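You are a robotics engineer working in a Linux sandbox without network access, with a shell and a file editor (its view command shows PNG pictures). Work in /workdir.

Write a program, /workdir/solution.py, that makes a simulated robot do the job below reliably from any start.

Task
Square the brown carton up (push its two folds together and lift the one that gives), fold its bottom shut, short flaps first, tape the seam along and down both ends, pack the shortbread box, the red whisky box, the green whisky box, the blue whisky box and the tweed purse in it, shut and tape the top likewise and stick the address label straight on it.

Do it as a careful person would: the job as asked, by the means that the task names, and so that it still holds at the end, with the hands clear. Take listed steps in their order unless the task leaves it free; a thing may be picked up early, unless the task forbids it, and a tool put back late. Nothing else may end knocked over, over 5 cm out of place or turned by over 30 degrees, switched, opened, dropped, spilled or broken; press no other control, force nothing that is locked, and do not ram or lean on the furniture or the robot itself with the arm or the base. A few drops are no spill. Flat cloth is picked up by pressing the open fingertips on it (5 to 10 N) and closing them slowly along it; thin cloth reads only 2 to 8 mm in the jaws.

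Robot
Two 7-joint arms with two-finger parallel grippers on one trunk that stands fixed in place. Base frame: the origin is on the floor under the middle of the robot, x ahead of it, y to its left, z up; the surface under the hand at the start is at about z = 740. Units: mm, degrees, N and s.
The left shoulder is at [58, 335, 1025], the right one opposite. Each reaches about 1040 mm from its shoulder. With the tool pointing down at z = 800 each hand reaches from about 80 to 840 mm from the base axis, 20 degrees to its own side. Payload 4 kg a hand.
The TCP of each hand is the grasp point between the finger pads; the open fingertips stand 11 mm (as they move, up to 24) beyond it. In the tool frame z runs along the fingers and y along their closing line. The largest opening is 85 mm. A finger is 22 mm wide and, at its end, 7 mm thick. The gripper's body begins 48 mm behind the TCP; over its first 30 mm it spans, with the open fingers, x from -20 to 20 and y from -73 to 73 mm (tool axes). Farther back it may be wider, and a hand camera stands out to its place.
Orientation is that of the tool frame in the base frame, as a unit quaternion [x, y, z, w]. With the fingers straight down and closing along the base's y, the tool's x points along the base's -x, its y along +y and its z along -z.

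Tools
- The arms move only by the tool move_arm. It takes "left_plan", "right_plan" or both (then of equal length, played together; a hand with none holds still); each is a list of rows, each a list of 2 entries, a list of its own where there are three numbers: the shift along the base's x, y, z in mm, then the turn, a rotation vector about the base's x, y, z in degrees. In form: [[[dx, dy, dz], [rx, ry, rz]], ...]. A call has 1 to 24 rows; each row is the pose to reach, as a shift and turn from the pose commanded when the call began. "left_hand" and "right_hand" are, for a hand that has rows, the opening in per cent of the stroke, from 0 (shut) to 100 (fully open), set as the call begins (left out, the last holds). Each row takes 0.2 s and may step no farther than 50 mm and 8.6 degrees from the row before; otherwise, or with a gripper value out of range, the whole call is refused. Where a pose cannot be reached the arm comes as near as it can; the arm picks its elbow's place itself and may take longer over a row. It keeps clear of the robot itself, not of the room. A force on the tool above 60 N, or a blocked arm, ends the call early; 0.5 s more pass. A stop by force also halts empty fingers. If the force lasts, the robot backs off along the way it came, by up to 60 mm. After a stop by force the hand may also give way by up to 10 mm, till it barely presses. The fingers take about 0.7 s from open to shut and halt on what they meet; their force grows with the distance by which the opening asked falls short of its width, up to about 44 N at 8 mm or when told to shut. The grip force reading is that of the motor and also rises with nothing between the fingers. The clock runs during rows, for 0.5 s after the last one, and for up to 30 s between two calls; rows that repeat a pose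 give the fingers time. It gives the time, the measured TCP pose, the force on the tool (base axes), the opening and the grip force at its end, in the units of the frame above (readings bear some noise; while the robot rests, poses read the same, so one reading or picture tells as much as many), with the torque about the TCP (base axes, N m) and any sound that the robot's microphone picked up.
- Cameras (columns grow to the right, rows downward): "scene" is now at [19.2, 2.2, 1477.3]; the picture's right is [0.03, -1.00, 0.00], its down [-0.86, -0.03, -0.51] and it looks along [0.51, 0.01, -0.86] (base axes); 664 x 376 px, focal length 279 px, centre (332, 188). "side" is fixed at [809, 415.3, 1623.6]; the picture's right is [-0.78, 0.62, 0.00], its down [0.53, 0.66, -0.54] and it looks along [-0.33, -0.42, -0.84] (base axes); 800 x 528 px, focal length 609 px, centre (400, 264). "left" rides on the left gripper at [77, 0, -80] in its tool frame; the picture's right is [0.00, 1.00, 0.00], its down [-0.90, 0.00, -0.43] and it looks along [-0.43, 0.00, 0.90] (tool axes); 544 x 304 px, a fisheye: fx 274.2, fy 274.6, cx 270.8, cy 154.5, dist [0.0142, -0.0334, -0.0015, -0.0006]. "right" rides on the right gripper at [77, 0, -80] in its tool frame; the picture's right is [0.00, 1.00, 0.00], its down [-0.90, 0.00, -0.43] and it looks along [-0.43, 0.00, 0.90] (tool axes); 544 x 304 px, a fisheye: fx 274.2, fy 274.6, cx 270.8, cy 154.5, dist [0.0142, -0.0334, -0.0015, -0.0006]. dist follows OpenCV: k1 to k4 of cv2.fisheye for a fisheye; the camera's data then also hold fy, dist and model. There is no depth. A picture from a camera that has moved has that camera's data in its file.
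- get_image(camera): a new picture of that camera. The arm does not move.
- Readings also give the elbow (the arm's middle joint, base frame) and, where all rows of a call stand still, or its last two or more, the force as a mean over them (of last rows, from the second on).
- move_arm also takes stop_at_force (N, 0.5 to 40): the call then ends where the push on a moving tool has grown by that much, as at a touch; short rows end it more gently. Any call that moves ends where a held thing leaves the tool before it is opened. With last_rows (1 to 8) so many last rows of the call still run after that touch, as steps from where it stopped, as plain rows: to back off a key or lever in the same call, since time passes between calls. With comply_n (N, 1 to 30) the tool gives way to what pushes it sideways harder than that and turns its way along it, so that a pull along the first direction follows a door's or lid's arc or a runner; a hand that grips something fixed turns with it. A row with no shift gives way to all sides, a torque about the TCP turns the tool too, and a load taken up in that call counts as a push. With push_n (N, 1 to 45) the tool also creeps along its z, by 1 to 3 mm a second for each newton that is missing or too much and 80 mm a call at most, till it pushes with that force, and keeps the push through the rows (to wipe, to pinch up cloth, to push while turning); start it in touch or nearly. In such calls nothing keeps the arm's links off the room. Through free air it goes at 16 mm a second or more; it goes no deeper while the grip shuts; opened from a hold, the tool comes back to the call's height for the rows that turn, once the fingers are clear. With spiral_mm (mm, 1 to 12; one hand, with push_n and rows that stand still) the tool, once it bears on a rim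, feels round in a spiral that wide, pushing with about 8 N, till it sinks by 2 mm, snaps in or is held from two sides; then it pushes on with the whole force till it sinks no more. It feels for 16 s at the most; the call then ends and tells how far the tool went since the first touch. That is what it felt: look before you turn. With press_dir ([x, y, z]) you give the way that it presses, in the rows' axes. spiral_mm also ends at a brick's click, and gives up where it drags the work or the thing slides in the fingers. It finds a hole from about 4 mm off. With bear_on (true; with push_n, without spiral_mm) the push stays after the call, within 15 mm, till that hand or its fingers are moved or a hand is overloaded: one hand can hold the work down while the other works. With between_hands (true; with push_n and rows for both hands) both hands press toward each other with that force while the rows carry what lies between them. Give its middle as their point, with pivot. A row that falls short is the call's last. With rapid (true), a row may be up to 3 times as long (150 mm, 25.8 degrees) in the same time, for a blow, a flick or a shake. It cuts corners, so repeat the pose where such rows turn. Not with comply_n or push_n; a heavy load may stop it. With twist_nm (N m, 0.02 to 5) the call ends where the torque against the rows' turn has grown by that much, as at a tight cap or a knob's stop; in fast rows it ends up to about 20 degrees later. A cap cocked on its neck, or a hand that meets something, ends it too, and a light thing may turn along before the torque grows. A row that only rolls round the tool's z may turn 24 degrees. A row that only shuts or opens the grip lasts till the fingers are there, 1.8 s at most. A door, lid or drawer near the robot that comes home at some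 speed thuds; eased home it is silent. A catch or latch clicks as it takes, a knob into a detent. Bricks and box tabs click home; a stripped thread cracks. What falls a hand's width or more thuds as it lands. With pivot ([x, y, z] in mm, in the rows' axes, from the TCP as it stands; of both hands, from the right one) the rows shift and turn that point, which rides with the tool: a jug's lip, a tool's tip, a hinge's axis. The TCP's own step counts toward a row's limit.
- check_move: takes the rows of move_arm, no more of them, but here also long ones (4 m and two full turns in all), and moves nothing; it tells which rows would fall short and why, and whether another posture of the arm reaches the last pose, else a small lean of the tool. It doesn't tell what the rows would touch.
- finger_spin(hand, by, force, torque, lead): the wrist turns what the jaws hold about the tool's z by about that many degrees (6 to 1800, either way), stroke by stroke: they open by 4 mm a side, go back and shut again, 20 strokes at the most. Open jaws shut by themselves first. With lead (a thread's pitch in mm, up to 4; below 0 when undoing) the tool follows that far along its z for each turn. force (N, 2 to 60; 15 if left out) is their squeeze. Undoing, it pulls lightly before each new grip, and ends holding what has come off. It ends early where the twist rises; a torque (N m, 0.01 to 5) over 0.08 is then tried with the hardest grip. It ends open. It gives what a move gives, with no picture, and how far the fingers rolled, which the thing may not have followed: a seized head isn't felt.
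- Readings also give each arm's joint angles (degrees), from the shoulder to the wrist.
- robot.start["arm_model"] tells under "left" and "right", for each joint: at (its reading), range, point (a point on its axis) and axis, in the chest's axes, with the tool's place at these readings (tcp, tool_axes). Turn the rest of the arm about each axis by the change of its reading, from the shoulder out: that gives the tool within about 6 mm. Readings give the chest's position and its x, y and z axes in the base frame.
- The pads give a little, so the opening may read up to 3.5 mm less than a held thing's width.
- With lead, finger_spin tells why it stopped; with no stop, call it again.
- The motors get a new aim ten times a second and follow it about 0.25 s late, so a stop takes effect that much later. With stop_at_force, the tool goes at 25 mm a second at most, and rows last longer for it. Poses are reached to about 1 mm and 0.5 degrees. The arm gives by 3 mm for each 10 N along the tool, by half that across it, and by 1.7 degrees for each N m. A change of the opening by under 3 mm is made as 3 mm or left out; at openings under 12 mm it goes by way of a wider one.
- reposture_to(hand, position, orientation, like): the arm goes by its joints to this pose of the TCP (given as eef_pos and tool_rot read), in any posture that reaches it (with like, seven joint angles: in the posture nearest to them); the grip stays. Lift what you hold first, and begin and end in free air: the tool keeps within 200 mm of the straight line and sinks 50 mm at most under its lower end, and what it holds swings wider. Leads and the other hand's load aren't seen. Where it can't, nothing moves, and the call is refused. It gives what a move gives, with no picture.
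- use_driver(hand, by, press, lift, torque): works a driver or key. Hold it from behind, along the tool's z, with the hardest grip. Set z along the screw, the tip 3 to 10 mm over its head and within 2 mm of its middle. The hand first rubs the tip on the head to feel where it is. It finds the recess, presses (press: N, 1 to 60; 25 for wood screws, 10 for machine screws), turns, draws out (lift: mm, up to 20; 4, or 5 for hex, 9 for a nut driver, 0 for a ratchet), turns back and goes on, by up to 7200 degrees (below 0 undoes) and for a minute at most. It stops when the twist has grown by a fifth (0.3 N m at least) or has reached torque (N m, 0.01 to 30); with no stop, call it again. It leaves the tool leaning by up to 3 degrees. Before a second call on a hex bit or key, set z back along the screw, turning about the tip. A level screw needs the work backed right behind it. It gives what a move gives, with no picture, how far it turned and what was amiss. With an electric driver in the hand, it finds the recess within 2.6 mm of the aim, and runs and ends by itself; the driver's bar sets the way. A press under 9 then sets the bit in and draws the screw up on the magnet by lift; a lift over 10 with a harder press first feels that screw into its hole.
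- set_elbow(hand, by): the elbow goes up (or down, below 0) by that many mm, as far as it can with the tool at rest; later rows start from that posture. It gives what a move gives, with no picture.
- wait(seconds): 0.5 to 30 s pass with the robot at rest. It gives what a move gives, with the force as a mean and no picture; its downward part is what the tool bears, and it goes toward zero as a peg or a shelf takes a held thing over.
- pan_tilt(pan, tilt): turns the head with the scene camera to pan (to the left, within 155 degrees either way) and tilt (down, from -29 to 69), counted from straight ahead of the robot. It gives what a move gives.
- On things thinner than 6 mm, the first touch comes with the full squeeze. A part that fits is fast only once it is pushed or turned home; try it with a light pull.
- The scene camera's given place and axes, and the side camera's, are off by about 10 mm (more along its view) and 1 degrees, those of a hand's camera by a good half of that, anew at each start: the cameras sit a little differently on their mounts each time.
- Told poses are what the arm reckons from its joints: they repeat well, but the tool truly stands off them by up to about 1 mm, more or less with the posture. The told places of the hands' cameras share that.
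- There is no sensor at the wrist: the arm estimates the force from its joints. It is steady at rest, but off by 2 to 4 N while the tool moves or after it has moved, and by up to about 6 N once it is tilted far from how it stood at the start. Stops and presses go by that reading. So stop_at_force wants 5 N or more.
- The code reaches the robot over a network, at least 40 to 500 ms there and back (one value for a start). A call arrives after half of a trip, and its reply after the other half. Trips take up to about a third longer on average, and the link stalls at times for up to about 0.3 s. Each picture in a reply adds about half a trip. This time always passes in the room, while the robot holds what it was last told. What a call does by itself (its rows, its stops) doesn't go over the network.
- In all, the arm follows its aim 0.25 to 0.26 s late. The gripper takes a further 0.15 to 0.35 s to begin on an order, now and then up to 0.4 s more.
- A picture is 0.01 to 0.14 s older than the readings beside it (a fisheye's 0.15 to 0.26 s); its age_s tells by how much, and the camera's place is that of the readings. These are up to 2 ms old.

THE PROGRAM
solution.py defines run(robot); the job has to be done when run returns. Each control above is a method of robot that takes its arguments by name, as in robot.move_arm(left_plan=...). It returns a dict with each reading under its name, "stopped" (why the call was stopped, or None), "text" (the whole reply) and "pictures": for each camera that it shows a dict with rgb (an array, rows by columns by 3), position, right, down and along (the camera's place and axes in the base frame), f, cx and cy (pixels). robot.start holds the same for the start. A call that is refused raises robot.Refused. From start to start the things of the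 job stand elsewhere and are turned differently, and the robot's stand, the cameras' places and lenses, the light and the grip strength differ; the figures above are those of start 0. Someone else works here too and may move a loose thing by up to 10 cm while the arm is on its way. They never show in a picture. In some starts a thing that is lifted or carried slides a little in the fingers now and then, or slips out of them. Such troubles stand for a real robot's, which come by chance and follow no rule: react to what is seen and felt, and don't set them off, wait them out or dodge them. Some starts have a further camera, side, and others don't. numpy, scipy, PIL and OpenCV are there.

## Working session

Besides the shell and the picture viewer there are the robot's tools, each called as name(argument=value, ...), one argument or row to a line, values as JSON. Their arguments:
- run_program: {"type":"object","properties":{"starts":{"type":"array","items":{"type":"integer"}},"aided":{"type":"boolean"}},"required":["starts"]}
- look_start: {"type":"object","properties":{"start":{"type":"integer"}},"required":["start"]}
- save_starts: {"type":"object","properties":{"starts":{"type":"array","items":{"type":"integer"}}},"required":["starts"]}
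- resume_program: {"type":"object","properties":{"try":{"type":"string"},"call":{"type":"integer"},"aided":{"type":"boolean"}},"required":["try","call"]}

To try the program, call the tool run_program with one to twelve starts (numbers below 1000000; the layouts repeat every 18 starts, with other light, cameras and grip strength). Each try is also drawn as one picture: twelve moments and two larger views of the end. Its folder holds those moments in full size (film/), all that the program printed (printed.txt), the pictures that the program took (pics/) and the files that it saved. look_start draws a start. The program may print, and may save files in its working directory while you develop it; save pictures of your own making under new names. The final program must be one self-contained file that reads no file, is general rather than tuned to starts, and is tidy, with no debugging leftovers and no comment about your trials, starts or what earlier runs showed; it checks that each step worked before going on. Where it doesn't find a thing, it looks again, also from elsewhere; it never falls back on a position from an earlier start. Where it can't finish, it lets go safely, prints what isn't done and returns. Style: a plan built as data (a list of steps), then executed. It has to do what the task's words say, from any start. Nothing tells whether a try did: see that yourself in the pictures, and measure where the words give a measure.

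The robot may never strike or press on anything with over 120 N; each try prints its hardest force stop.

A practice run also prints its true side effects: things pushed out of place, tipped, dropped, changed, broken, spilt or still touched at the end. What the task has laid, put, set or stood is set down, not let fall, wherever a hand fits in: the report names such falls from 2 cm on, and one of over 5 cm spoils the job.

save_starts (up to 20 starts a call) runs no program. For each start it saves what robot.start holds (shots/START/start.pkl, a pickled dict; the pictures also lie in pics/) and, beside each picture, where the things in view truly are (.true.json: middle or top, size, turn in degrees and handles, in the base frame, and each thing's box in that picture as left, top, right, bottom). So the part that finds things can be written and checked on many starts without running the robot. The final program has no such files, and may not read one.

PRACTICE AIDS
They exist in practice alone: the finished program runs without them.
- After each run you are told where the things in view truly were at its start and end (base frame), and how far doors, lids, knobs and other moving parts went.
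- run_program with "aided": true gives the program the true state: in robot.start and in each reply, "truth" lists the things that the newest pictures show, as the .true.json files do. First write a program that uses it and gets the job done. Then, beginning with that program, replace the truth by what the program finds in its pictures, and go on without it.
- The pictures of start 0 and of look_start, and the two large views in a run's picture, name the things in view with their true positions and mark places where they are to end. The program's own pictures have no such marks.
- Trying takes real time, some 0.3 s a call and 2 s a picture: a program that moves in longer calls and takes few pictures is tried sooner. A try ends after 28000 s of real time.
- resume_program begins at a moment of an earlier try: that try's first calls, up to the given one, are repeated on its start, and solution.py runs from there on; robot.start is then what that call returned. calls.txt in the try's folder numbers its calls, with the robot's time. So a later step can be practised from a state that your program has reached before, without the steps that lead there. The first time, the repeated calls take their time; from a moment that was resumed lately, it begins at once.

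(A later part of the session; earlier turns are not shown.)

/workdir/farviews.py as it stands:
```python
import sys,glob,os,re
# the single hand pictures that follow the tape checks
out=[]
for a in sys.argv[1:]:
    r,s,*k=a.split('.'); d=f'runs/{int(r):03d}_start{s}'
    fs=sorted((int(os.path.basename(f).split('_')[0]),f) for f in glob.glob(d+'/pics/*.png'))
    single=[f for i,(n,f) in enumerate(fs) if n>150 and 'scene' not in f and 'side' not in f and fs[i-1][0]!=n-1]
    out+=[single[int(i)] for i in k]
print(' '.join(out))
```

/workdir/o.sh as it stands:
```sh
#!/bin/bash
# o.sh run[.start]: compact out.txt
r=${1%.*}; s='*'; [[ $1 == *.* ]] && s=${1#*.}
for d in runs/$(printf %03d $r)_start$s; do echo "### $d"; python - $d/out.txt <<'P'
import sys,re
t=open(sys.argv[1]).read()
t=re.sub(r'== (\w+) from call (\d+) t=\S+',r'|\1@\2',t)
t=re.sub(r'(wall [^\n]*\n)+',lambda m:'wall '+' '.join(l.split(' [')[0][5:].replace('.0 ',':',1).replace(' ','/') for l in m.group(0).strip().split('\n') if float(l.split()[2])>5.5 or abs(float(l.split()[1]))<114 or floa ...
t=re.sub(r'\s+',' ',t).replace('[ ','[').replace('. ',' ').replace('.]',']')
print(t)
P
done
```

```bash
cd /workdir && cat pre3.py && for s in 63 66 68; do echo "=== $s"; ./o.sh 72.$s | sed -E 's/grip [0-9. ]+//g; s/flaps \[[0-9 ]+\] //g' | awk '/tape2/{p=1} p' | cut -c1-260 | head -60; done
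```

```text
# deliberate mid-air drop of the gun on the way to the top's taping
_ready = Job.tape_ready
def tape_ready(s):
    if s.carton[2, 2] > 0 and not getattr(s, 'dropped', 0):
        s.dropped = 1; f = (s.robot.start['left_eef_pos'][0] * 7.3) % 1
        q = s.rate('right', s.tape_path())[0][0]; legs = s.route('right', q)
        if legs and len(legs) == 1: s.reposture('right', s.joints('right') * (1 - f) + q * f)
        print('DROP', s.robot.n, round(f, 2)); s.move(right=s.aim['right'], right_width=32, hold=6, may_stop=True); s.move(right=s.aim['right'], right_width=0, hold=3, may_stop=True)
        raise Trouble('test drop')
    _ready(s)
for k, (step, *acts) in enumerate(PLAN): PLAN[k] = (step, *[(tape_ready,) if a[0] is _ready else a for a in acts])
_fetch = Job.fetch_gun
def fetch(s):
    print('fetch', s.robot.n, ints((inv(s.room) @ s.gun)[:2, 3]), ints(s.gun[2, 1:3]), round(yaw_of(s.gun))); s.snap('side'); _fetch(s); s.snap('side')
Job.fetch_gun = fetch
=== 63
 |survey@0 |square@36 |bottomup@84 |short1@101 |crease@119 |lengthwise@134 place (155, 65, 5) 20 [155 carton 89% by -1,-2,-2 err 4,2,0] |long1@173 |tape1@190 held -0,-1,-0d 94% held 0,-1,-0d 93% wall 119:6.9/0.0 -119:6.3/0.0 [-124.4 -45.5] [-7.7 -1.5 -5.7] 22.
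=== 66
 |survey@0 |square@37 |bottomup@85 |short1@104 [107 carton 97% by -2,0,-1 err 0,5,0] |crease@123 |lengthwise@138 place (155, 30, 20) 21 |long1@178 [181 carton 93% by 2,2,-1 err -3,-3,0] |tape1@195 held -1,-0,0d 82% held -2,-0,0d 76% wall 119:6.0/0.0 -119:8.3/0
=== 68
 |survey@0 |square@41 |bottomup@91 |short1@109 |crease@128 |lengthwise@143 place (135, 65, 5) 19 [164 carton 96% by 0,0,-2 err 5,3,1] |long1@180 |tape1@197 held -1,0,-0d 94% held -1,-0,0d 93% wall 116:6.5/0.0 -122:7.3/0.0 [-126.6 -45.7] [-3.7 -3.1 -2.6] 21.8 t
```

```bash
cd /workdir
for s in 63 66 68; do echo "=== $s"; ./o.sh 72.$s | sed -E 's/grip [0-9. ]+//g; s/flaps \[[0-9 ]+\] //g' | sed -E 's/.*\|tape2/|tape2/' | cut -c1-2600; done
```

```text
=== 63
### runs/072_start63
|tape2@529 DROP 547 0.52 !! 549 ['tape_ready:9'] tape2: test drop [557 tape gun 80% by -199,113,0 err 0,-102,0] fetch 557 152,-243 0,-1 179 [565 tape gun 76% by 0,-3,1 err 0,-105,0] !! 572 ['take_gun:1462', 'fetch:14'] tape2: stopped in row 12 (right hand): the force on the tool passed its limit at 64 N (the readings are from after the stop); the commanded pose is now the measured one [581 tape gun 30% by 69,20,0 err 435,142,0] !! 581 ['take_gun:1458', 'find_gun:849'] tape2: stopped (right hand): the held thing left the tool; the commanded pose is now the measured one [589 tape gun 68% by -226,181,61 err 54,-32,-16] fetch 589 61,-167 -1,0 -147 [595 tape gun 81% by -1,-1,0 err 53,-30,-16] [610 tape gun 84% by 9,20,12 err 0,0,0] !! 625 ['tape_ready:10', 'tape_ready:1550'] tape2: stopped (right hand): the held thing left the tool; the commanded pose is now the measured one 
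=== 66
### runs/072_start66
|tape2@533 DROP 550 0.4 !! 552 ['tape_ready:9'] tape2: test drop [560 tape gun 75% by -184,64,0 err 26,-105,0] fetch 560 151,-277 0,-1 -165 [569 tape gun 65% by -4,3,-2 err 22,-102,0] held -1,0,0d 75% held -3,-0,-2d 89% wall 116:8.8/0.0 -122:6.0/0.0 [-125.4 -49.6] [-7.4 -2.2 -2.7] 22.0 tape [5 6 7 19 19 20 20 21 20 21 21 21 22 22 21 23] [11.3 10 10 ] !! 656 ['check_tape:1013'] tape2: the tape does not cover the seam and both ends held -1,-1,1d 68% held -3,-1,-1d 91% wall 116:5.9/0.0 -119:8.0/0.0 [-124.6 -50.4] [-6.1 -0.9 -2.5] 22.0 tape [4 6 8 20 20 20 21 21 20 21 21 22 21 22 22 22] [11.4 9.9 10.1] !! 743 ['check_tape:1013'] tape2: the tape does not cover the seam and both ends held -2,-2,0d 65% held -3,-2,-1d 89% wall 116:8.1/0.0 -119:8.3/0.0 [-124.6 -51.8] [-4.3 -2 -2.2] 22.0 tape [4 4 6 20 20 21 21 21 20 21 21 21 21 22 21 22] [11.8 9.8 9.8] !! 834 ['check_tape:1013'] tape2: the tape does not cover the seam and both ends 
=== 68
### runs/072_start68
|tape2@533 DROP 551 0.92 !! 553 ['tape_ready:9'] tape2: test drop [577 tape gun 42% by -141,190,-61 err 0,0,0] !! 577 ['take_gun:1458', 'find_gun:849'] tape2: the left arm finds no way [597 tape gun 23% by 0,-109,44 err 0,0,0] !! 597 ['take_gun:1458', 'find_gun:849'] tape2: the left arm finds no way [617 tape gun 22% by -3,-103,47 err 0,0,0] !! 617 ['take_gun:1458', 'find_gun:849'] tape2: the left arm finds no way 
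```

```bash
cd /workdir && sed -n 355,600p src/c_job.py
```

```text
        self.move(left=second[1:15], step=15)
        self.move(left=self.aim["left"], hold=5, push_n=13, press_dir=[0, 0, -1])
        self.wait(8)
        self.move(second[15:], first[15:], step=20)

    # ------------------------------------------------------------ taping

    def taping_room(self, top):
        """How much room the right arm and the gun have, at the least, while taping a carton at this place."""
        path = [over_seam(top, *p) @ GUN_GRIP for p in tape_way(top)]
        q = postures("right", path[0], 12)
        if not len(q):
            return -1e3
        track, miss = follow("right", q, subdivide([path], 70, 15)[0])
        centres, radii = arm_balls("right", track, [gun_balls(GUN_GRIP)[2:]])
        shoulder = block(pose(SHOULDER["left"]), (-60, -90, -290), (120, 150, 100))
        blocks = OWN_BODY + self.fixed_blocks() + self.label_blocks() + [shoulder]
        gap = (distance_to(blocks, centres) - radii).min((0, 2))
        return (np.minimum(gap, 4 * joint_margin(track).min(0) - 10) - 5 * np.maximum(0, miss - 3)).max()

    def keep_taping_room(self):
        self.find_carton()
        if self.taping_room(self.top()) < 0:
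            if self.in_hand is not None:
                self.return_gun()
            self.place_for_tape((50, 65, 80), 15)

    def gun_stage(self):
        """The place from which the gun is lifted, clear of the label and the lamps."""
        return self.room @ flat_pose(min(300, (inv(self.room) @ self.label)[0, 3] - 135), -335, 0, 0)

    def fetching_path(self, side, lean, tilt):
        """Poses that pinch the end of the gun's handle (2), lift it so that the gun hangs, and lay it on its back."""
        def hand(point, yaw, lean, tilt):
            return pose(point, turn(Z, yaw) @ turn(X, lean) @ turn(Y, tilt) @ axes(-Z, side * X)) @ pose(-10 * Z)

        stage, end = self.gun_stage(), at(self.gun, (-264, 34.5, 0))
        end[2] = max(end[2] - 4, TABLE + 15 + 0.3 * np.hypot(lean, tilt))
        ahead, yaw = turn(Z, yaw_of(self.gun)) @ X, yaw_of(stage)
        angle = wrap(yaw_of(self.gun) + 180 * (self.gun[2, 2] < self.gun[2, 1]) - yaw)
        nearer = X * max(0, at(inv(self.room), end + 140 * ahead)[0] - 290)
        hanging, over = vec(*(end + 140 * ahead - nearer)[:2], TABLE + 385), at(stage, (-100, 34.5, 385))
        grasp = hand(end, yaw + angle, lean, tilt)
        return [raised(grasp, 110), grasp, shifted(grasp, 70 * ahead + 170 * Z - nearer / 3),
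                *[hand(hanging * f + over * (1 - f), yaw + angle * f, lean * f / 2, tilt * f / 2) for f in (1, 0.5, 0)],
                *[hand(at(stage, (-back - 264 * cos(t), 34.5, 276 * sin(t) + 29 * cos(t))), yaw, 0, 20 - t * 0.72)
                  for t, back in ((75, 100), (60, 100), (45, 90), (25, 40))],
                hand(at(stage, (-264, 34.5, 60 - 33 * abs(self.gun[2, 2]))), yaw, 62 - 62 * abs(self.gun[2, 2]), 20)]

    def fetch_gun(self):
        """Brings the gun back from wherever and however it lies."""
        way = self.easiest(lambda *way: {"right": self.fetching_path(*way)},
                           (1, -1), (0, 12, -12, 24, -24), (0, 25, -25), avoid=self.carton_blocks())
        width = 32 - 10 * abs(self.gun[2, 2])
        self.park("left")
        self.grip(right=width + 22)
        self.travel("right", *self.fetching_path(*way))
        self.find_gun(within=25)
        _, grasp, *path = self.fetching_path(*way)
        self.move(right=[raised(grasp, 60), grasp], step=20)
        self.grip(right=width - 3)  # lightly, so that it can swing
        self.gun, self.gun_fell = self.gun_stage() @ GUN_RESTS[0], True
        self.move(right=path[:2], step=14, degrees=6)
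        self.grip(right=0)
        self.move(right=path[2:], step=14, degrees=6)
        self.grip(right=width + 22)
        self.move(right=[raised(path[-1] @ pose(-45 * Z), by) for by in (0, 70)], step=12)
        self.park("right")

    def take_gun(self):
        if self.load["right"]:
            return
        for _ in range(3):
            self.find_gun()
            shift, spin = difference(self.gun, self.gun_stage())
            if norm(shift) < 160 and norm(spin) < 45 or norm((self.gun - self.gun_home)[:3, 3]) < 10:
                break
            self.fetch_gun()
        else:
            raise Trouble("the gun does not lie ready")
        taping = self.rate("right", [over_seam(self.top(), *p) @ GUN_GRIP for p in tape_way(self.top())])[0]
        self.grip(right=42)
        self.travel("right", raised(self.gun @ GUN_GRIP, 90), *self.gun_lift(GUN_GRIP), then=taping[:1])
        self.find_gun(within=25)
        grasp = self.gun @ GUN_GRIP
        self.move(right=[raised(grasp, 60), grasp], step=20)
        self.grip(right=0)
        if abs(self.width("right") - 22) > 4:
            self.grip(right=50)
            raise Trouble("the fingers have missed the gun's handle")
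        self.in_hand = GUN_GRIP
        self.load["right"] = [gun_balls(self.in_hand)]
        self.move(right=self.gun_lift(GUN_GRIP), step=14, degrees=5)

    def gun_lift(self, grip):
        """The hand's way up. Held level the gun would droop, so its head stays on the table till it hangs."""
        free, way = self.gun_stage(), []
        stages = (0, 0, 0, 0), (0.4, 0, 14, 10), (0.8, 0, 30, 23), (1, 0, 48, 38), (1, -13, 60, 56)
        for part, yaw, roll, swing in stages:
            gun = between(self.gun, free, part) @ pose(rot=turn(Z, yaw) @ turn(X, roll) @ turn(Z, -swing))
            gun[2, 3] = TABLE + 2 + 29 * cos(roll) + 12 * sin(roll)
            way.append(gun @ grip)
        return way + [free @ pose((-20, 45, 110), turn(Z, -26) @ turn(X, 74) @ turn(Z, -72)) @ grip]

    def return_gun(self):
        self.gun = self.gun_spot.copy()
        way = self.gun_lift(self.in_hand)[::-1]
        self.travel("right", *way)
        self.move(right=way[1:], step=14, degrees=5)
        self.move(right=raised(way[-1], -3), step=2)
        self.load["right"], self.in_hand = [], None
        self.grip(right=42)
        self.move(right=raised(self.aim["right"], 100), step=25)

    def put_gun_away(self):
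        if not carry_out(self, "put the gun away", [(Job.take_gun,), (Job.return_gun,)], 3):
            raise Trouble("the gun is not in its place")

    def leave_label_free(self):
        """Chooses a spot for the gun, nearer than its own if need be, that lets a hand get at the label."""
        centres = np.array([[at(p, HAND_BALLS[:, :3]) for p in self.label_path(1, yaw)] for yaw in LABEL_YAWS])

        def room(gun):
            return min(10, (distance_to(gun_blocks(gun), centres) - HAND_BALLS[:, 3]).min((1, 2)).max())

        self.gun_spot = max((shifted(self.gun_home, -by * self.room[:3, 0]) for by in (0, 30, 70, 100, 130)), key=room)

    def put_gun_back(self):
        self.gun_spot = self.gun_home
        if self.in_hand is None:
            self.find_gun()
        if self.in_hand is not None or sum(norm(d) for d in difference(self.gun, self.gun_home)) > 42:
            self.put_gun_away()

    def gun_pose(self, *place):
        return over_seam(self.top(), *place) @ self.in_hand

    def roller(self):
        return (inv(self.top()) @ self.tool("right") @ inv(self.in_hand))[[0, 2], 3]

    def holding_path(self, lean, side):
        """The left hand's poses to straddle the seam's near end (3), change to the left flap (4) and leave (1)."""
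        straddle = touching(vec(-85, 0, 0), axes(vec(sin(lean), 0, -cos(lean)), -X), -Z, 70)
        hold = touching(vec(0, 55, 0), axes(vec(0, -sin(35), -cos(35)), turn(Z, side) @ -X), -Z)
        return [self.top() @ shifted(p, by) for p, by in (
            (straddle, 80 * Z), (straddle, 40 * Z), (straddle, Z), (straddle, 25 * Z), (straddle, (0, 90, 25)),
            (hold, (0, 20, 25)), (hold, 8 * Z), (hold, (0, 30, 70)))]

    def hold_seam(self):
        lane = [b for p in tape_way(self.top())[-4:] for b in gun_blocks(over_seam(self.top(), *p))]
        self.holding = min(product((15, 25, 6), (0, -30)),
                           key=lambda c: self.rate("left", self.holding_path(*c), lane=lane)[1][0])
        self.grip(left=70)
        self.travel("left", *self.holding_path(*self.holding), lane=lane)
        self.find_carton(within=15)
        self.move(left=self.holding_path(*self.holding)[1:3], step=10)
        self.move(left=self.aim["left"], hold=5, push_n=18, press_dir=[0, 0, -1], bear_on=True)
        self.upper_flaps()[:] = 90, 90
        self.find_carton(within=40)

    def tape_path(self):
        return [self.gun_pose(*p) for p in tape_way(self.top())]

    def tape_ready(self):
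        self.find_carton()
        self.travel("right", *self.tape_path())
        self.find_held_gun()
        slide, droop = difference(GUN_GRIP, self.in_hand)
        if norm(slide) > 12 or norm(droop) > 8:
            self.return_gun()
            raise Moved("the gun has slid in the fingers")

    def roll(self, *places, **options):
        """Takes the roller slowly through places (along, height, pitch)."""
        self.move(right=[self.gun_pose(*p) for p in places], step=5, degrees=3, **options)
        if self.width("right") > (32 if places[-1][2] > 110 else 26):
            raise Trouble("the gun has caught on the carton")

    def press_wall(self, along, height, pitch):
        """Brings the roller against an end wall, till it pushes well or begins to pry the fingers apart.

        Gives the place at which to end a stroke: a weak grip keeps up its push only while it gives way."""
        outward = np.sign(along)
        self.roll((along + 9 * outward, height, pitch), (along + 4 * outward, height, pitch), hold=2)
        self.aim["right"] = self.tool("right")
        free, width = self.force("right"), self.width("right")
        for along in along - outward * vec(3, 6, 9, 12):
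            self.roll((along, height, pitch), hold=2)
            push = outward * (self.force("right") - free) @ self.top()[:3, 0]
            print("wall", round(along, 1), round(push, 1), round(self.width("right") - width, 1), self.roller())
            if push > 5.5 or self.width("right") > width + 0.7:
                break
        return along - outward * np.clip(7 - push, 0, 4)

    def tape(self):
        self.find_held_gun()
        self.upper_flaps()[:] = FOLDED  # till the tape is seen to hold them down
        self.move(right=[self.tape_path()[1], self.gun_pose(146, -30, 62, 50), self.gun_pose(140, -38, 56)], step=25)
        along = self.press_wall(125, -38, 56)
        self.roll((along, -6, 56), (124, 13, 56), (117, 21, 64), (102, 20, 86), (102, 16, 86), hold=2)
        press = dict(push_n=float(np.clip(13 + self.force("right")[2], 6, 15)), press_dir=[0, 0, -1])
        self.roll((102, 16, 86), hold=7, **press)
        self.roll((-5, self.roller()[1], 86), hold=2, **press)
        self.hold_flap()
        self.roll((-102, self.roller()[1], 96), hold=2, **press)
        height = self.roller()[1] - 12
        self.roll((-112, height + 14, 104), (-130, height + 12, 115), (-134, height + 8, 140))
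        along = self.press_wall(-125, height - 9, 158)
        self.roll((along, height - 44, 158))
        print(self.roller(), self.force("right"), self.width("right"))
        for pitch in (130, 123, 116):
            self.roll((min(along + 1, -116), height - 44, pitch), hold=2)
            if "snap" in self.state["text"]:
                break
        self.move(right=self.tape_path()[-2:], step=12)
        self.move(left=self.holding_path(*self.holding)[7], step=20)

    def hold_flap(self):
        path = self.holding_path(*self.holding)
        self.move(left=path[3], step=15)
        self.move(left=path[4:7], left_width=0)
        self.move(left=raised(path[6], -5), hold=6, push_n=18, press_dir=[0, 0, -1], bear_on=True)

    # ------------------------------------------------------------ packing

    def in_carton(self, name):
        return distance_to([block(self.carton, -HALF, HALF)], self.things[name][:3, 3]) < 0

    def packing_path(self, name, pick_side, put_side, slant):
        """Poses above a thing, on it, lifted, above the carton and in it."""
        (_, width, height), (lower_at, _, floor), place = GOODS[name], PACKING[name], self.things[name]
        lean, depth = turn(Y, slant[0]), min(19, height - 3 - (width / 2 + 5) * abs(sin(slant[1])))
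        grasp = place @ tip_pose(Z * (height / 2 - depth), turn(X, slant[1]) @ axes(-Z, pick_side * X) @ lean, width)
        put = self.top() @ tip_pose(vec(lower_at, 0, floor + height - depth), axes(-Z, put_side * Y) @ lean, width)
        nearer = np.clip(max(place[0, 3] - 670, place[0, 3] - self.room[0, 3] - 380), 0, 80)
        above = shifted(grasp, (-nearer / 4, 0, 180 if self.in_carton(name) else 80))
        return [above, grasp, shifted(grasp, (-nearer, 0, 200)), raised(put, 93 - floor), put]

    def draw_clear(self, name):
        """Slides a thing under the fingertips to where they have room on both its sides, if they have none."""
        half, blocks = vec(*GOODS[name]) / 2, self.fixed_blocks() + self.carton_blocks() + self.others(name)
        rim = at(self.things[name], edge_points(half, 15)[0] * (1, 1, 0))
        fingers = at(self.things[name], list(product((-11, 0, 11), (half[1] + 20, -half[1] - 20), [0])))
        if distance_to(blocks, fingers).min() > -2 or self.in_carton(name):
            return
```

```bash
cd /workdir && ls runs/072_start66 | head -20; ls runs/072_start66/pics | tail -30; ls runs/072_start66/film; cat lp.py; cat tapetest.py
```

```text
calls.txt
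film
film.png
log.txt
look_0040.pkl
look_0046.pkl
look_0053.pkl
look_0060.pkl
look_0082.pkl
look_0085.pkl
look_0088.pkl
look_0097.pkl
look_0107.pkl
look_0117.pkl
look_0123.pkl
look_0126.pkl
look_0132.pkl
look_0138.pkl
look_0141.pkl
look_0151.pkl
819_scene.json
819_scene.png
820_left.json
820_left.png
821_right.json
821_right.png
857_scene.json
857_scene.png
858_left.json
858_left.png
859_right.json
859_right.png
860_scene.json
860_scene.png
861_left.json
861_left.png
862_right.json
862_right.png
864_scene.json
864_scene.png
865_left.json
865_left.png
866_right.json
866_right.png
873_left.json
873_left.png
876_side.json
876_side.png
877_scene.json
877_scene.png
00_0s.png
01_646s.png
02_838s.png
03_1002s.png
04_1175s.png
05_1280s.png
06_1339s.png
07_1452s.png
08_1513s.png
09_1541s.png
10_1634s.png
11_1684s.png
# lp.py out cols scale [crop=x0,y0,x1,y1] RUN.START.CALL.cam ... : montage of pictures from the look pickles (nearest call)
import sys,glob,pickle,cv2,numpy as np
out,cols,scale=sys.argv[1],int(sys.argv[2]),float(sys.argv[3]); ims=[]; crop=None
for a in sys.argv[4:]:
    if a.startswith('crop='): crop=list(map(int,a[5:].split(','))) if a[5:] else None; continue
    r,s,c,cam=a.split('.'); cam={'s':'scene','l':'left','r':'right'}[cam[0]]
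    p=min(glob.glob(f'/workdir/runs/{int(r):03d}_start{s}/look_*.pkl'),key=lambda p:abs(int(p[-8:-4])-int(c)))
    im=cv2.imdecode(pickle.load(open(p,'rb'))['pics'][cam]['rgb'],-1)[...,::-1]
    if crop: im=im[crop[1]:crop[3],crop[0]:crop[2]]
    im=cv2.resize(im,None,fx=scale,fy=scale,interpolation=cv2.INTER_CUBIC); cv2.putText(im,f'{s}.{int(p[-8:-4])}',(3,14),0,.5,(0,255,255),1); ims.append(im)
h,w=max(i.shape[0] for i in ims),max(i.shape[1] for i in ims); M=np.zeros((h*-(-len(ims)//cols),w*cols,3),np.uint8)
for k,i in enumerate(ims): M[k//cols*h:k//cols*h+i.shape[0],k%cols*w:k%cols*w+i.shape[1]]=i
cv2.imwrite(out,M)
exec(open('env.py').read()); import sys,subprocess
for a in sys.argv[1:]:
    r,s=map(int,a.split('.'))
    for k,L in enumerate(looks(r,s,'check_tape')):
        j=at_look(L); views=j.look(); f=subprocess.getoutput(f'python farviews.py {r}.{s}.{k}'); h='left' if 'left' in f else 'right'
        line=[l for l in open(L['dir']+'/log.txt').read().split(f"\n{L['n']+1} ")[1].split('\n--')[0].split('\n==')[0].split('\n') if ' q ' in l]
        P=pic(f); j.state=dict(j.state)
        for l in line:
            st={hh+'_joint angles':eval(q) for hh,q in zip(HANDS,l.split(' q ')[1].split())}
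            if norm(at(tool_at(h,vec(*st[h+'_joint angles'])),(77,0,-80))-P['position'])<25: j.state.update(st)
        j.robot.pics[h]=P; views.append(j.view(h))
        say(a,k,*[' '.join(f'{j.tape_shown(views,*m):.0f}' for m in ms)+' |' for ms in (product([-116],(-54,-48,-42,-36,-30,-24,-18,-12)),product(range(-96,97,16),[5]),product([116],(-12,-18,-25,-32,-40)))])
```

```bash
cd /workdir && grep -n "def " src/b_vision.py && sed -n '/def find_gun/,/def find_label/p' src/b_vision.py && sed -n '/def check_tape/,/^    def [a-z_]*(self.*label/p' src/b_vision.py | head -80
```

```text
8:    def __init__(self, robot):
22:    def view(self, camera, loaded=True):
32:    def look(self, loaded=True):
35:    def look_round(self, *pans):
42:    def look_from(self, target, *choices):
44:        def paths(hand, height, yaw, slant=0.4):
53:    def upper_flaps(self):
57:    def top(self):
61:    def carton_at(self, place, skew=0, *bends):
66:    def others(self, name):
77:    def locate(self, name, views, shape_at, guesses, spread=(), step=12):
90:    def note(self, *args):
93:    def anywhere(self, views, shape_at, rest, period=360):
97:    def find(self, name, shape_at, old, within, spread=(), rests=()):
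123:    def find_flat(self, within=None):
126:    def find_gun(self, within=None):
130:    def find_label(self, within=None):
133:    def find_thing(self, name, within=None):
136:    def find_carton(self, within=None):
140:    def find_held_gun(self):
141:        def grip(v):
155:    def find_held_label(self):
156:        def grip(v):
159:        def shape_of(v):
169:    def balance(self, views):
180:    def first_sight(self, name, views, shape_at, height, period):
188:    def calibrate(self, views):
190:        def shape_of(v):
203:    def find_room(self, views):
205:        def refined(room, *reaches):
208:        def green(room):
216:    def views_of_flat(self):
220:    def survey(self):
227:        def slots(frame):
246:    def check_square(self):
257:    def check_flaps(self, short, long, allowance=0.05):
269:    def tape_shown(self, views, along, height):
280:    def check_tape(self):
293:    def shows_colour(self, colour, points):
300:    def check_label(self):
    def find_gun(self, within=None):
        self.gun = self.find("tape gun", gun_shape, self.gun, within, rests=GUN_RESTS * self.gun_fell)[0]
        self.gun_fell = False

    def find_label(self, within=None):
    def check_tape(self):
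        self.check_flaps(90, 90)
        self.find_carton()
        self.grip(left=85, right=85)
        far_end = at(self.top(), (135, 0, -20))
        views = self.look() + [self.look_from(far_end, HANDS, [165], (180, 150, -150), (0.45, 0.3))]
        marks = [*product([-116], (-42, -30, -18)), *product(range(-96, 97, 16), [5])]
        in_light = vec(*[self.tape_shown(views, *mark) for mark in marks])
        in_shade = vec(*[self.tape_shown(views, 116, height) for height in (-16, -24, -32)])
        print("tape", np.round(in_light), in_shade)
        if (in_light < 5).any() or in_shade.mean() < 1.6:
            raise Trouble("the tape does not cover the seam and both ends")

    def shows_colour(self, colour, points):
        """The share of these points at which the cameras see a colour."""
        walls = blocks_of(self.carton_at(self.carton))
        share = np.r_[0, *[v.sample(v.likeness(colour), points, walls) for v in self.look()]].mean()
        print(colour, round(100 * share))
        return share

    def check_label(self):
        self.label = self.label_spot
        self.park(*HANDS)
        self.find_carton()
        self.find_label()
        on_top = inv(self.top()) @ self.label
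        print("label", on_top[:3, 3], wrap(yaw_of(on_top), 180))
        if abs(wrap(yaw_of(on_top), 180)) > 4:
            raise Trouble("the label is not straight")
```

```bash
cd /workdir && sed -n 1,170p src/b_vision.py && sed -n 246,280p src/b_vision.py
```

```text
# ---------------------------------------------------------------- finding the things

class Senses(Arms):
    """Knows where the things are, from the pictures."""

    def __init__(self, robot):
        super().__init__(robot)
        self.mounts = {c: np.eye(4) for c in CAMERAS}  # how each camera sits off its told place
        self.gains = {c: np.ones(3) for c in CAMERAS}
        self.room = flat_pose(200, 0, 0)  # the middle of the table's front edge; till it is seen, as near as may be
        self.flat = self.carton = self.gun = self.label = self.in_hand = None
        self.gun_home = self.gun_spot = None  # where the gun lay at first, and where it is to be put down
        self.gun_fell = False
        self.label_spot = None  # where the label has been stuck on
        self.things = {}
        self.flaps = np.zeros((2, 2))  # of the bottom and the top, the angles of the short and the long flaps
        self.corner = 90
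        self.missed = False  # whether the last look with the hands poised found nothing

    def view(self, camera, loaded=True):
        balls = []
        for h in HANDS:
            extra = [vec(*[(0, side * (self.width(h) / 2 + out), z, radius) for side in (1, -1)
                           for out, z, radius in ((5, 10, 19), (8, -12, 21), (22, -36, 25))])] + self.load[h] * loaded
            arm = np.c_[arm_balls(h, self.joints(h), extra)]
            balls += [arm[22:]] if h == camera else [arm[:10], arm[12:]]
        picture = self.robot.get_image(camera=camera)["pictures"][camera]
        return View(camera, picture, np.vstack(balls), self.mounts[camera], self.gains[camera])

    def look(self, loaded=True):
        return [self.view(camera, loaded) for camera in CAMERAS]

    def look_round(self, *pans):
        views = []
        for pan in (*pans, 0):
            self.robot.pan_tilt(pan=pan, tilt=58)
            views.append(self.view("scene"))
        return views

    def look_from(self, target, *choices):
        """A view down on a target, by the hand and from the height, direction and slant that suit the arms best."""
        def paths(hand, height, yaw, slant=0.4):
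            ahead = turn(Z, yaw * SIDE[hand]) @ X
            return {hand: [viewpoint(target + (Z - slant * ahead) * height, target, -ahead)]}

        (hand, path), = paths(*self.easiest(paths, *choices)).items()
        self.park(HANDS[hand == "left"])
        self.travel(hand, *path)
        return self.view(hand)

    def upper_flaps(self):
        """The angles of the short and the long flaps at the end that is up."""
        return self.flaps[int(self.carton[2, 2] > 0)]

    def top(self):
        """The middle of the upper face as it is with the flaps shut; x runs along the seam."""
        return flat_pose(*self.carton[:2, 3], wrap(yaw_of(self.carton), 180), self.carton[2, 3] + HALF[2] + CARD)

    def carton_at(self, place, skew=0, *bends):
        flaps = self.flaps[:, [1, 0, 1, 0]]
        flaps[int(place[2, 2] > 0), :len(bends)] += bends
        return carton_shape(place, flaps, self.corner + skew)

    def others(self, name):
        """The blocks of everything that may hide this thing."""
        shapes = {n: box_shape(n, place) for n, place in self.things.items()}
        if self.carton is not None:
            shapes["carton"] = self.carton_at(self.carton)
        if self.gun is not None and self.in_hand is None:
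            shapes["tape gun"] = {None: gun_blocks(self.gun)}
        if self.label is not None:
            shapes["label"] = label_shape(self.label)
        return [b for n, shape in shapes.items() if n != name for b in blocks_of(shape)]

    def locate(self, name, views, shape_at, guesses, spread=(), step=12):
        """The best fit of a shape from any of the guesses: its place and further parameters, or None."""
        best, least = None, 0.55
        for guess in guesses:
            if least > 0.8 and norm((guess - best[0])[:3, 3]) + norm(difference(guess, best[0])[1]) < 15:
                break
            values, share, doubt = fit(views, lambda v: shape_at(moved(guess, v), *v[3:]), (20, 20, 10, *spread),
                                       self.others(name), step=step)
            self.note(name, moved(guess, values), values, share, doubt)
            if share > least and doubt[:3].max() < 5:
                best, least = (moved(guess, values), values[3:]), share + 0.05
        return best

    def note(self, *args):
        pass

    def anywhere(self, views, shape_at, rest, period=360):
        """Likely places of a thing that rests like this on the free part of the table."""
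        return search(views, shape_at, self.room @ pose(280 * X) @ rest, (288, 480), range(0, period, 12), 12, 4)

    def find(self, name, shape_at, old, within, spread=(), rests=()):
        """Looks for a thing near its old place, and then from elsewhere and everywhere.

        With within, the hands are poised for it and stay so; the thing may then have moved by that much."""
        views = self.look()
        for attempt in range(4):
            guesses = [old] + search(views, shape_at, old, (120, 120), range(-48, 49, 12), count=4)
            if attempt > 1 or rests:
                for rest in rests or [pose(Z * (old[2, 3] - TABLE), old[:3, :3])]:
                    guesses += self.anywhere([views[attempt > 0], views[-1]], shape_at, rest)
            found = self.locate(name, views, shape_at, guesses, spread)
            if within:
                self.missed = not found and not self.missed
                found = found or (old, np.zeros(len(spread)))
                if self.missed or sum(norm(d) for d in difference(old, found[0])) > within:
                    old[:] = found[0]
                    raise Moved(f"the {name} has moved")
            if found:
                return found
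            free = [h for h in HANDS if not self.load[h]]
            self.park(*free)
            views = self.look_round(20 * (-1) ** attempt) + [self.view(h) for h in HANDS]
            if attempt:
                views.append(self.look_from(old[:3, 3], free, (260 + 40 * attempt, 190), (0, -45, 45)))
        raise Trouble(f"the {name} is not to be seen")

    def find_flat(self, within=None):
        self.flat = self.find("flat carton", flat_shape, self.flat, within)[0]

    def find_gun(self, within=None):
        self.gun = self.find("tape gun", gun_shape, self.gun, within, rests=GUN_RESTS * self.gun_fell)[0]
        self.gun_fell = False

    def find_label(self, within=None):
        self.label = self.find("label", label_shape, self.label, within)[0]

    def find_thing(self, name, within=None):
        self.things[name] = self.find(name, lambda place: box_shape(name, place), self.things[name], within)[0]

    def find_carton(self, within=None):
        self.carton, values = self.find("carton", self.carton_at, self.carton, within, (2, 10, 10, 10, 10))
        self.corner += values[0]

    def find_held_gun(self):
        def grip(v):
            return pose((v[1], 0, v[2])) @ self.in_hand @ pose(rot=turn(Y, v[0]))

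        views, tool, fits = self.look(loaded=False), self.tool("right"), []
        for guess in vec(*[(0, -slide, 0) for slide in range(0, 90, 21)], (-12, -6, 0), (-25, -10, 0), (-45, -15, 0)):
            values, share, doubt = fit(views, lambda v: gun_shape(tool @ inv(grip(guess + v))), (8, 5, 2),
                                       self.others("tape gun"), step=6)
            self.note("held gun", tool @ inv(grip(guess + values)), guess + values, share, doubt)
            fits.append((share - 0.04 * guess.any(), grip(guess + values)))
            if share > 0.7:
                break
        self.in_hand = max(fits, key=lambda f: f[0])[1]
        self.load["right"] = [gun_balls(self.in_hand)]

    def find_held_label(self):
        def grip(v):
            return pose((-48, 22, 0)) @ inv(moved(pose((-48, 22, 0)), v)) @ self.label_grip

        def shape_of(v):
            return label_shape(self.tool("right") @ inv(grip(v)) @ pose(rot=turn(X, v[3])), 26 + v[4])

        values, share, _ = fit(self.look(loaded=False)[:2], shape_of, (4, 4, 8, 4, 8), [], step=6)
        print("held label", values, round(100 * share))
        if share < 0.45:
            self.load["right"] = []
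            raise Trouble("the label is not in the hand")
        self.label_grip = grip(values)

    def balance(self, views):
        """Evens out the cameras' colours, by the green of the table."""
    def check_square(self):
        standing, self.carton = self.carton, None
        if not self.locate("carton", self.look(), self.carton_at, [standing, standing @ pose(25 * X)], (5,)):
            self.park(*HANDS)
            if self.locate("flat carton", self.look(), flat_shape, [self.flat]):
                raise Trouble("the carton has not opened")
        self.carton = standing
        self.find_carton()
        if abs(self.corner - 90) > 18:
            raise Trouble("the carton does not stand square")

    def check_flaps(self, short, long, allowance=0.05):
        """Makes sure that the upper flaps now stand at these angles rather than as before."""
        views, flaps, shares = self.look(), self.upper_flaps(), []
        before = flaps.copy()
        for flaps[:] in (before, (short, long)):
            shares.append(fit(views, lambda v: self.carton_at(moved(self.carton, v), *v[3:]),
                              (20, 20, 10, 2, 5, 5, 5, 5), self.others("carton"))[1])
        print("flaps", np.round(100 * vec(*shares)))
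        if shares[1] < shares[0] - allowance:
            flaps[:] = before
            raise Trouble("the flaps have not stayed as they were bent")

    def tape_shown(self, views, along, height):
        """By how much the carton is more orange on the seam's line than beside it; nan if no view shows it."""
        walls, excess = blocks_of(self.carton_at(self.carton)), [np.nan]
        patches = [at(self.top(), list(product([along], np.r_[asides, -asides], height + vec(-3, 0, 3))))
                   for asides in (vec(6, 10, 14), vec(34, 39, 44))]
        for view in views:
            on, beside = (view.sample(view.hues() @ np.float32((1, -1)), patch, walls) for patch in patches)
            if min(len(on), len(beside)) > 5:
                excess.append(np.median(on) - np.median(beside))
        return np.fmax.reduce(excess)

    def check_tape(self):
```

View /workdir/runs/072_start66/film.png

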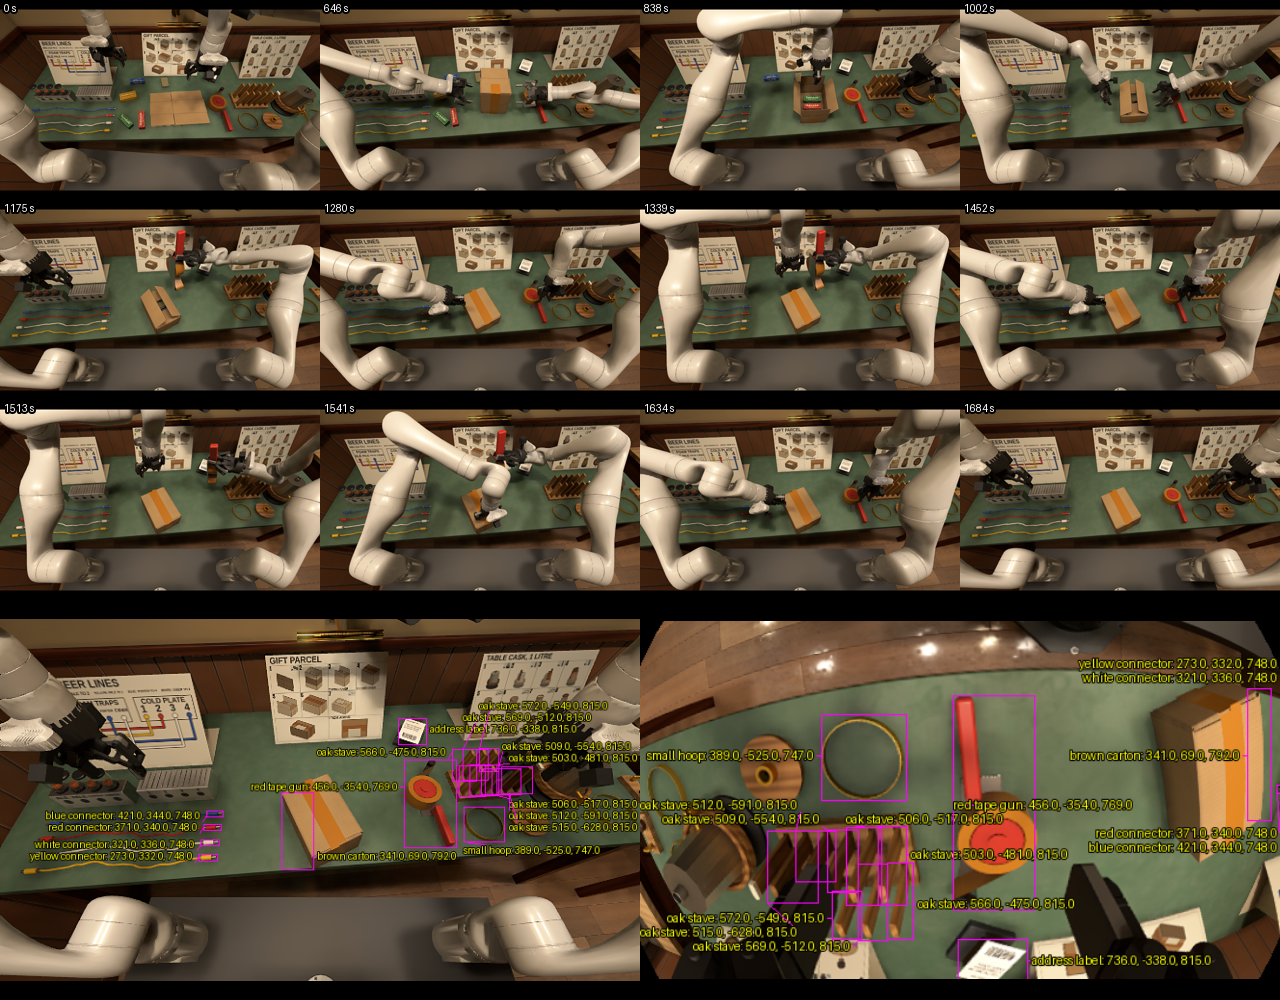

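```bash
cd /workdir && python mk.py >/dev/null; python lp.py v/a.png 3 3 crop=260,140,420,280 72.66.650.s 72.66.738.s 72.66.829.s && python tapetest.py 72.66 2>&1 | tail -5
```

```text
72.66 0 9 12 13 13 12 13 13 14 | 21 21 21 21 22 22 21 22 22 22 22 22 21 | 6 6 6 5 4 |
72.66 1 5 5 5 5 6 6 7 29 | 19 19 20 20 21 20 21 21 21 22 22 21 23 | 12 11 10 10 7 |
72.66 2 5 5 4 5 6 7 8 31 | 20 20 20 21 21 20 21 21 22 21 22 22 22 | 12 11 10 10 6 |
72.66 3 4 4 4 4 4 5 6 31 | 20 20 21 21 21 20 21 21 21 21 22 21 22 | 12 12 10 10 7 |
```

View /workdir/v/a.png

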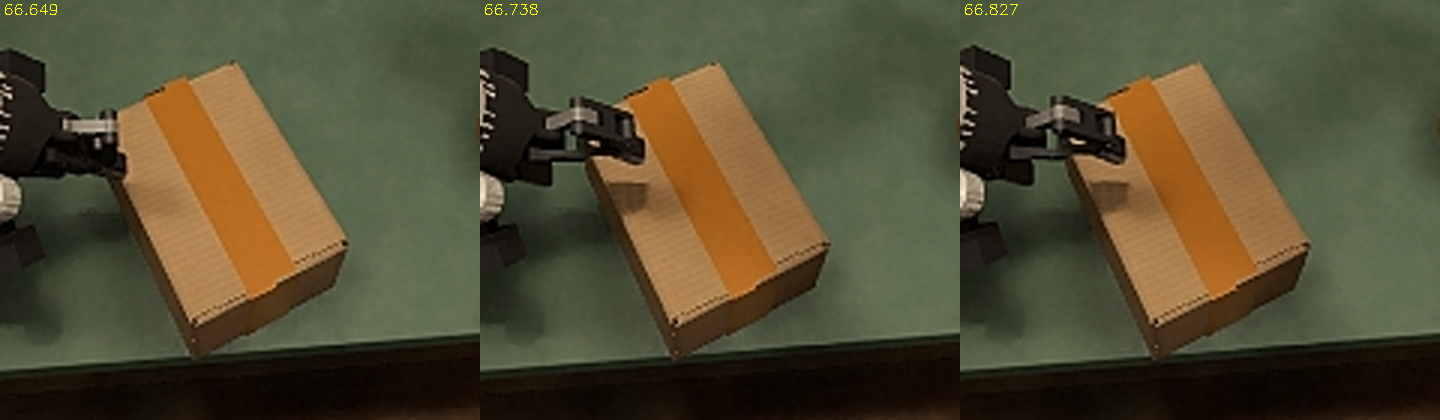

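```bash
cd /workdir && for d in runs/06[3-9]_start* runs/07[02]_start*; do [ -f $d/out.txt ] && grep -h "^tape \[" $d/out.txt | sed -E 's/\. / /g; s/\.\]/]/g; s/ +/ /g; s/\[ /[/g' | awk -v d=${d#runs/} '{gsub(/[\[\]]/," "); m=99; for(i=5;i<=17;i++) if($i+0<m) m=$i+0; print d, $2,$3,$4, "|", m, "|", $18,$19,$20}'; done | awk '{m=$2; if($3<m)m=$3; if($4<m)m=$4; print m, $0}' | sort -n | head -24; echo; for d in runs/06[3-9]_start* runs/07[02]_start*; do [ -f $d/out.txt ] && grep -h "^tape \[" $d/out.txt | sed -E 's/\. / /g; s/\.\]/]/g; s/ +/ /g; s/\[ /[/g' | awk -v d=${d#runs/} '{gsub(/[\[\]]/," "); m=99; for(i=5;i<=17;i++) if($i+0<m) m=$i+0; print ($18+$19+$20)/3, d, $2,$3,$4, "|", m, "|", $18,$19,$20}'; done | sort -n | head -12
```

```text
-0 069_start37 -0 1 6 | 20 | 0.1 -0 7.7
2 069_start11 2 13 18 | 20 | 8.7 8.3 7.5
4 072_start66 4 4 6 | 20 | 11.8 9.8 9.8
4 072_start66 4 6 8 | 20 | 11.4 9.9 10.1
5 072_start66 5 6 7 | 19 | 11.3 10 10
7 068_start17 8 7 9 | 20 | 10.9 10.4 8.9
8 069_start12 8 9 11 | 19 | 11.3 10.6 10.3
11 068_start12 11 12 13 | 20 | 10.2 10.1 8.8
11 069_start13 11 12 13 | 21 | 7.4 7.8 6.8
12 063_start10 12 12 12 | 19 | 12 10 
12 068_start17 12 12 13 | 21 | 10.5 9.9 9.1
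12 069_start37 12 12 12 | 19 | 12.2 11.2 11.3
12 072_start66 13 12 13 | 21 | 5.7 5.4 4.9
12 072_start71 12 12 13 | 20 | 10.7 8 8.2
13 063_start5 13 13 14 | 20 | 9 8 
13 068_start11 13 13 15 | 21 | 12.6 12 11.6
13 068_start15 13 14 14 | 21 | 13 12.1 11.9
13 069_start36 13 13 14 | 21 | 12.9 11.9 11.9
13 069_start36 13 14 13 | 20 | 6.4 6.2 5.4
13 069_start41 13 14 14 | 20 | 11.9 11.6 10.7
13 069_start46 13 14 14 | 21 | 14.3 13.3 13.6
13 072_start67 13 13 13 | 20 | 11.3 10.1 9.9
13 072_start71 13 14 15 | 21 | 11.1 10.5 11.2
14 063_start11 14 14 15 | 20 | 9 9 

1.66667 063_start11 15 15 15 | 21 | 3 2 
2 063_start2 21 21 20 | 20 | 4 2 
2.33333 063_start11 15 15 15 | 20 | 4 3 
2.33333 063_start9 21 21 23 | 21 | 4 3 
2.6 069_start37 -0 1 6 | 20 | 0.1 -0 7.7
2.66667 063_start5 14 15 16 | 20 | 5 3 
2.66667 063_start8 18 18 19 | 20 | 5 3 
3.63333 069_start41 15 16 16 | 21 | 4.1 4 2.8
4.33333 063_start10 16 17 17 | 20 | 7 6 
4.33333 063_start8 14 15 15 | 20 | 7 6 
4.66667 063_start2 19 19 22 | 19 | 7 7 
4.66667 063_start7 19 19 20 | 21 | 8 6 
```

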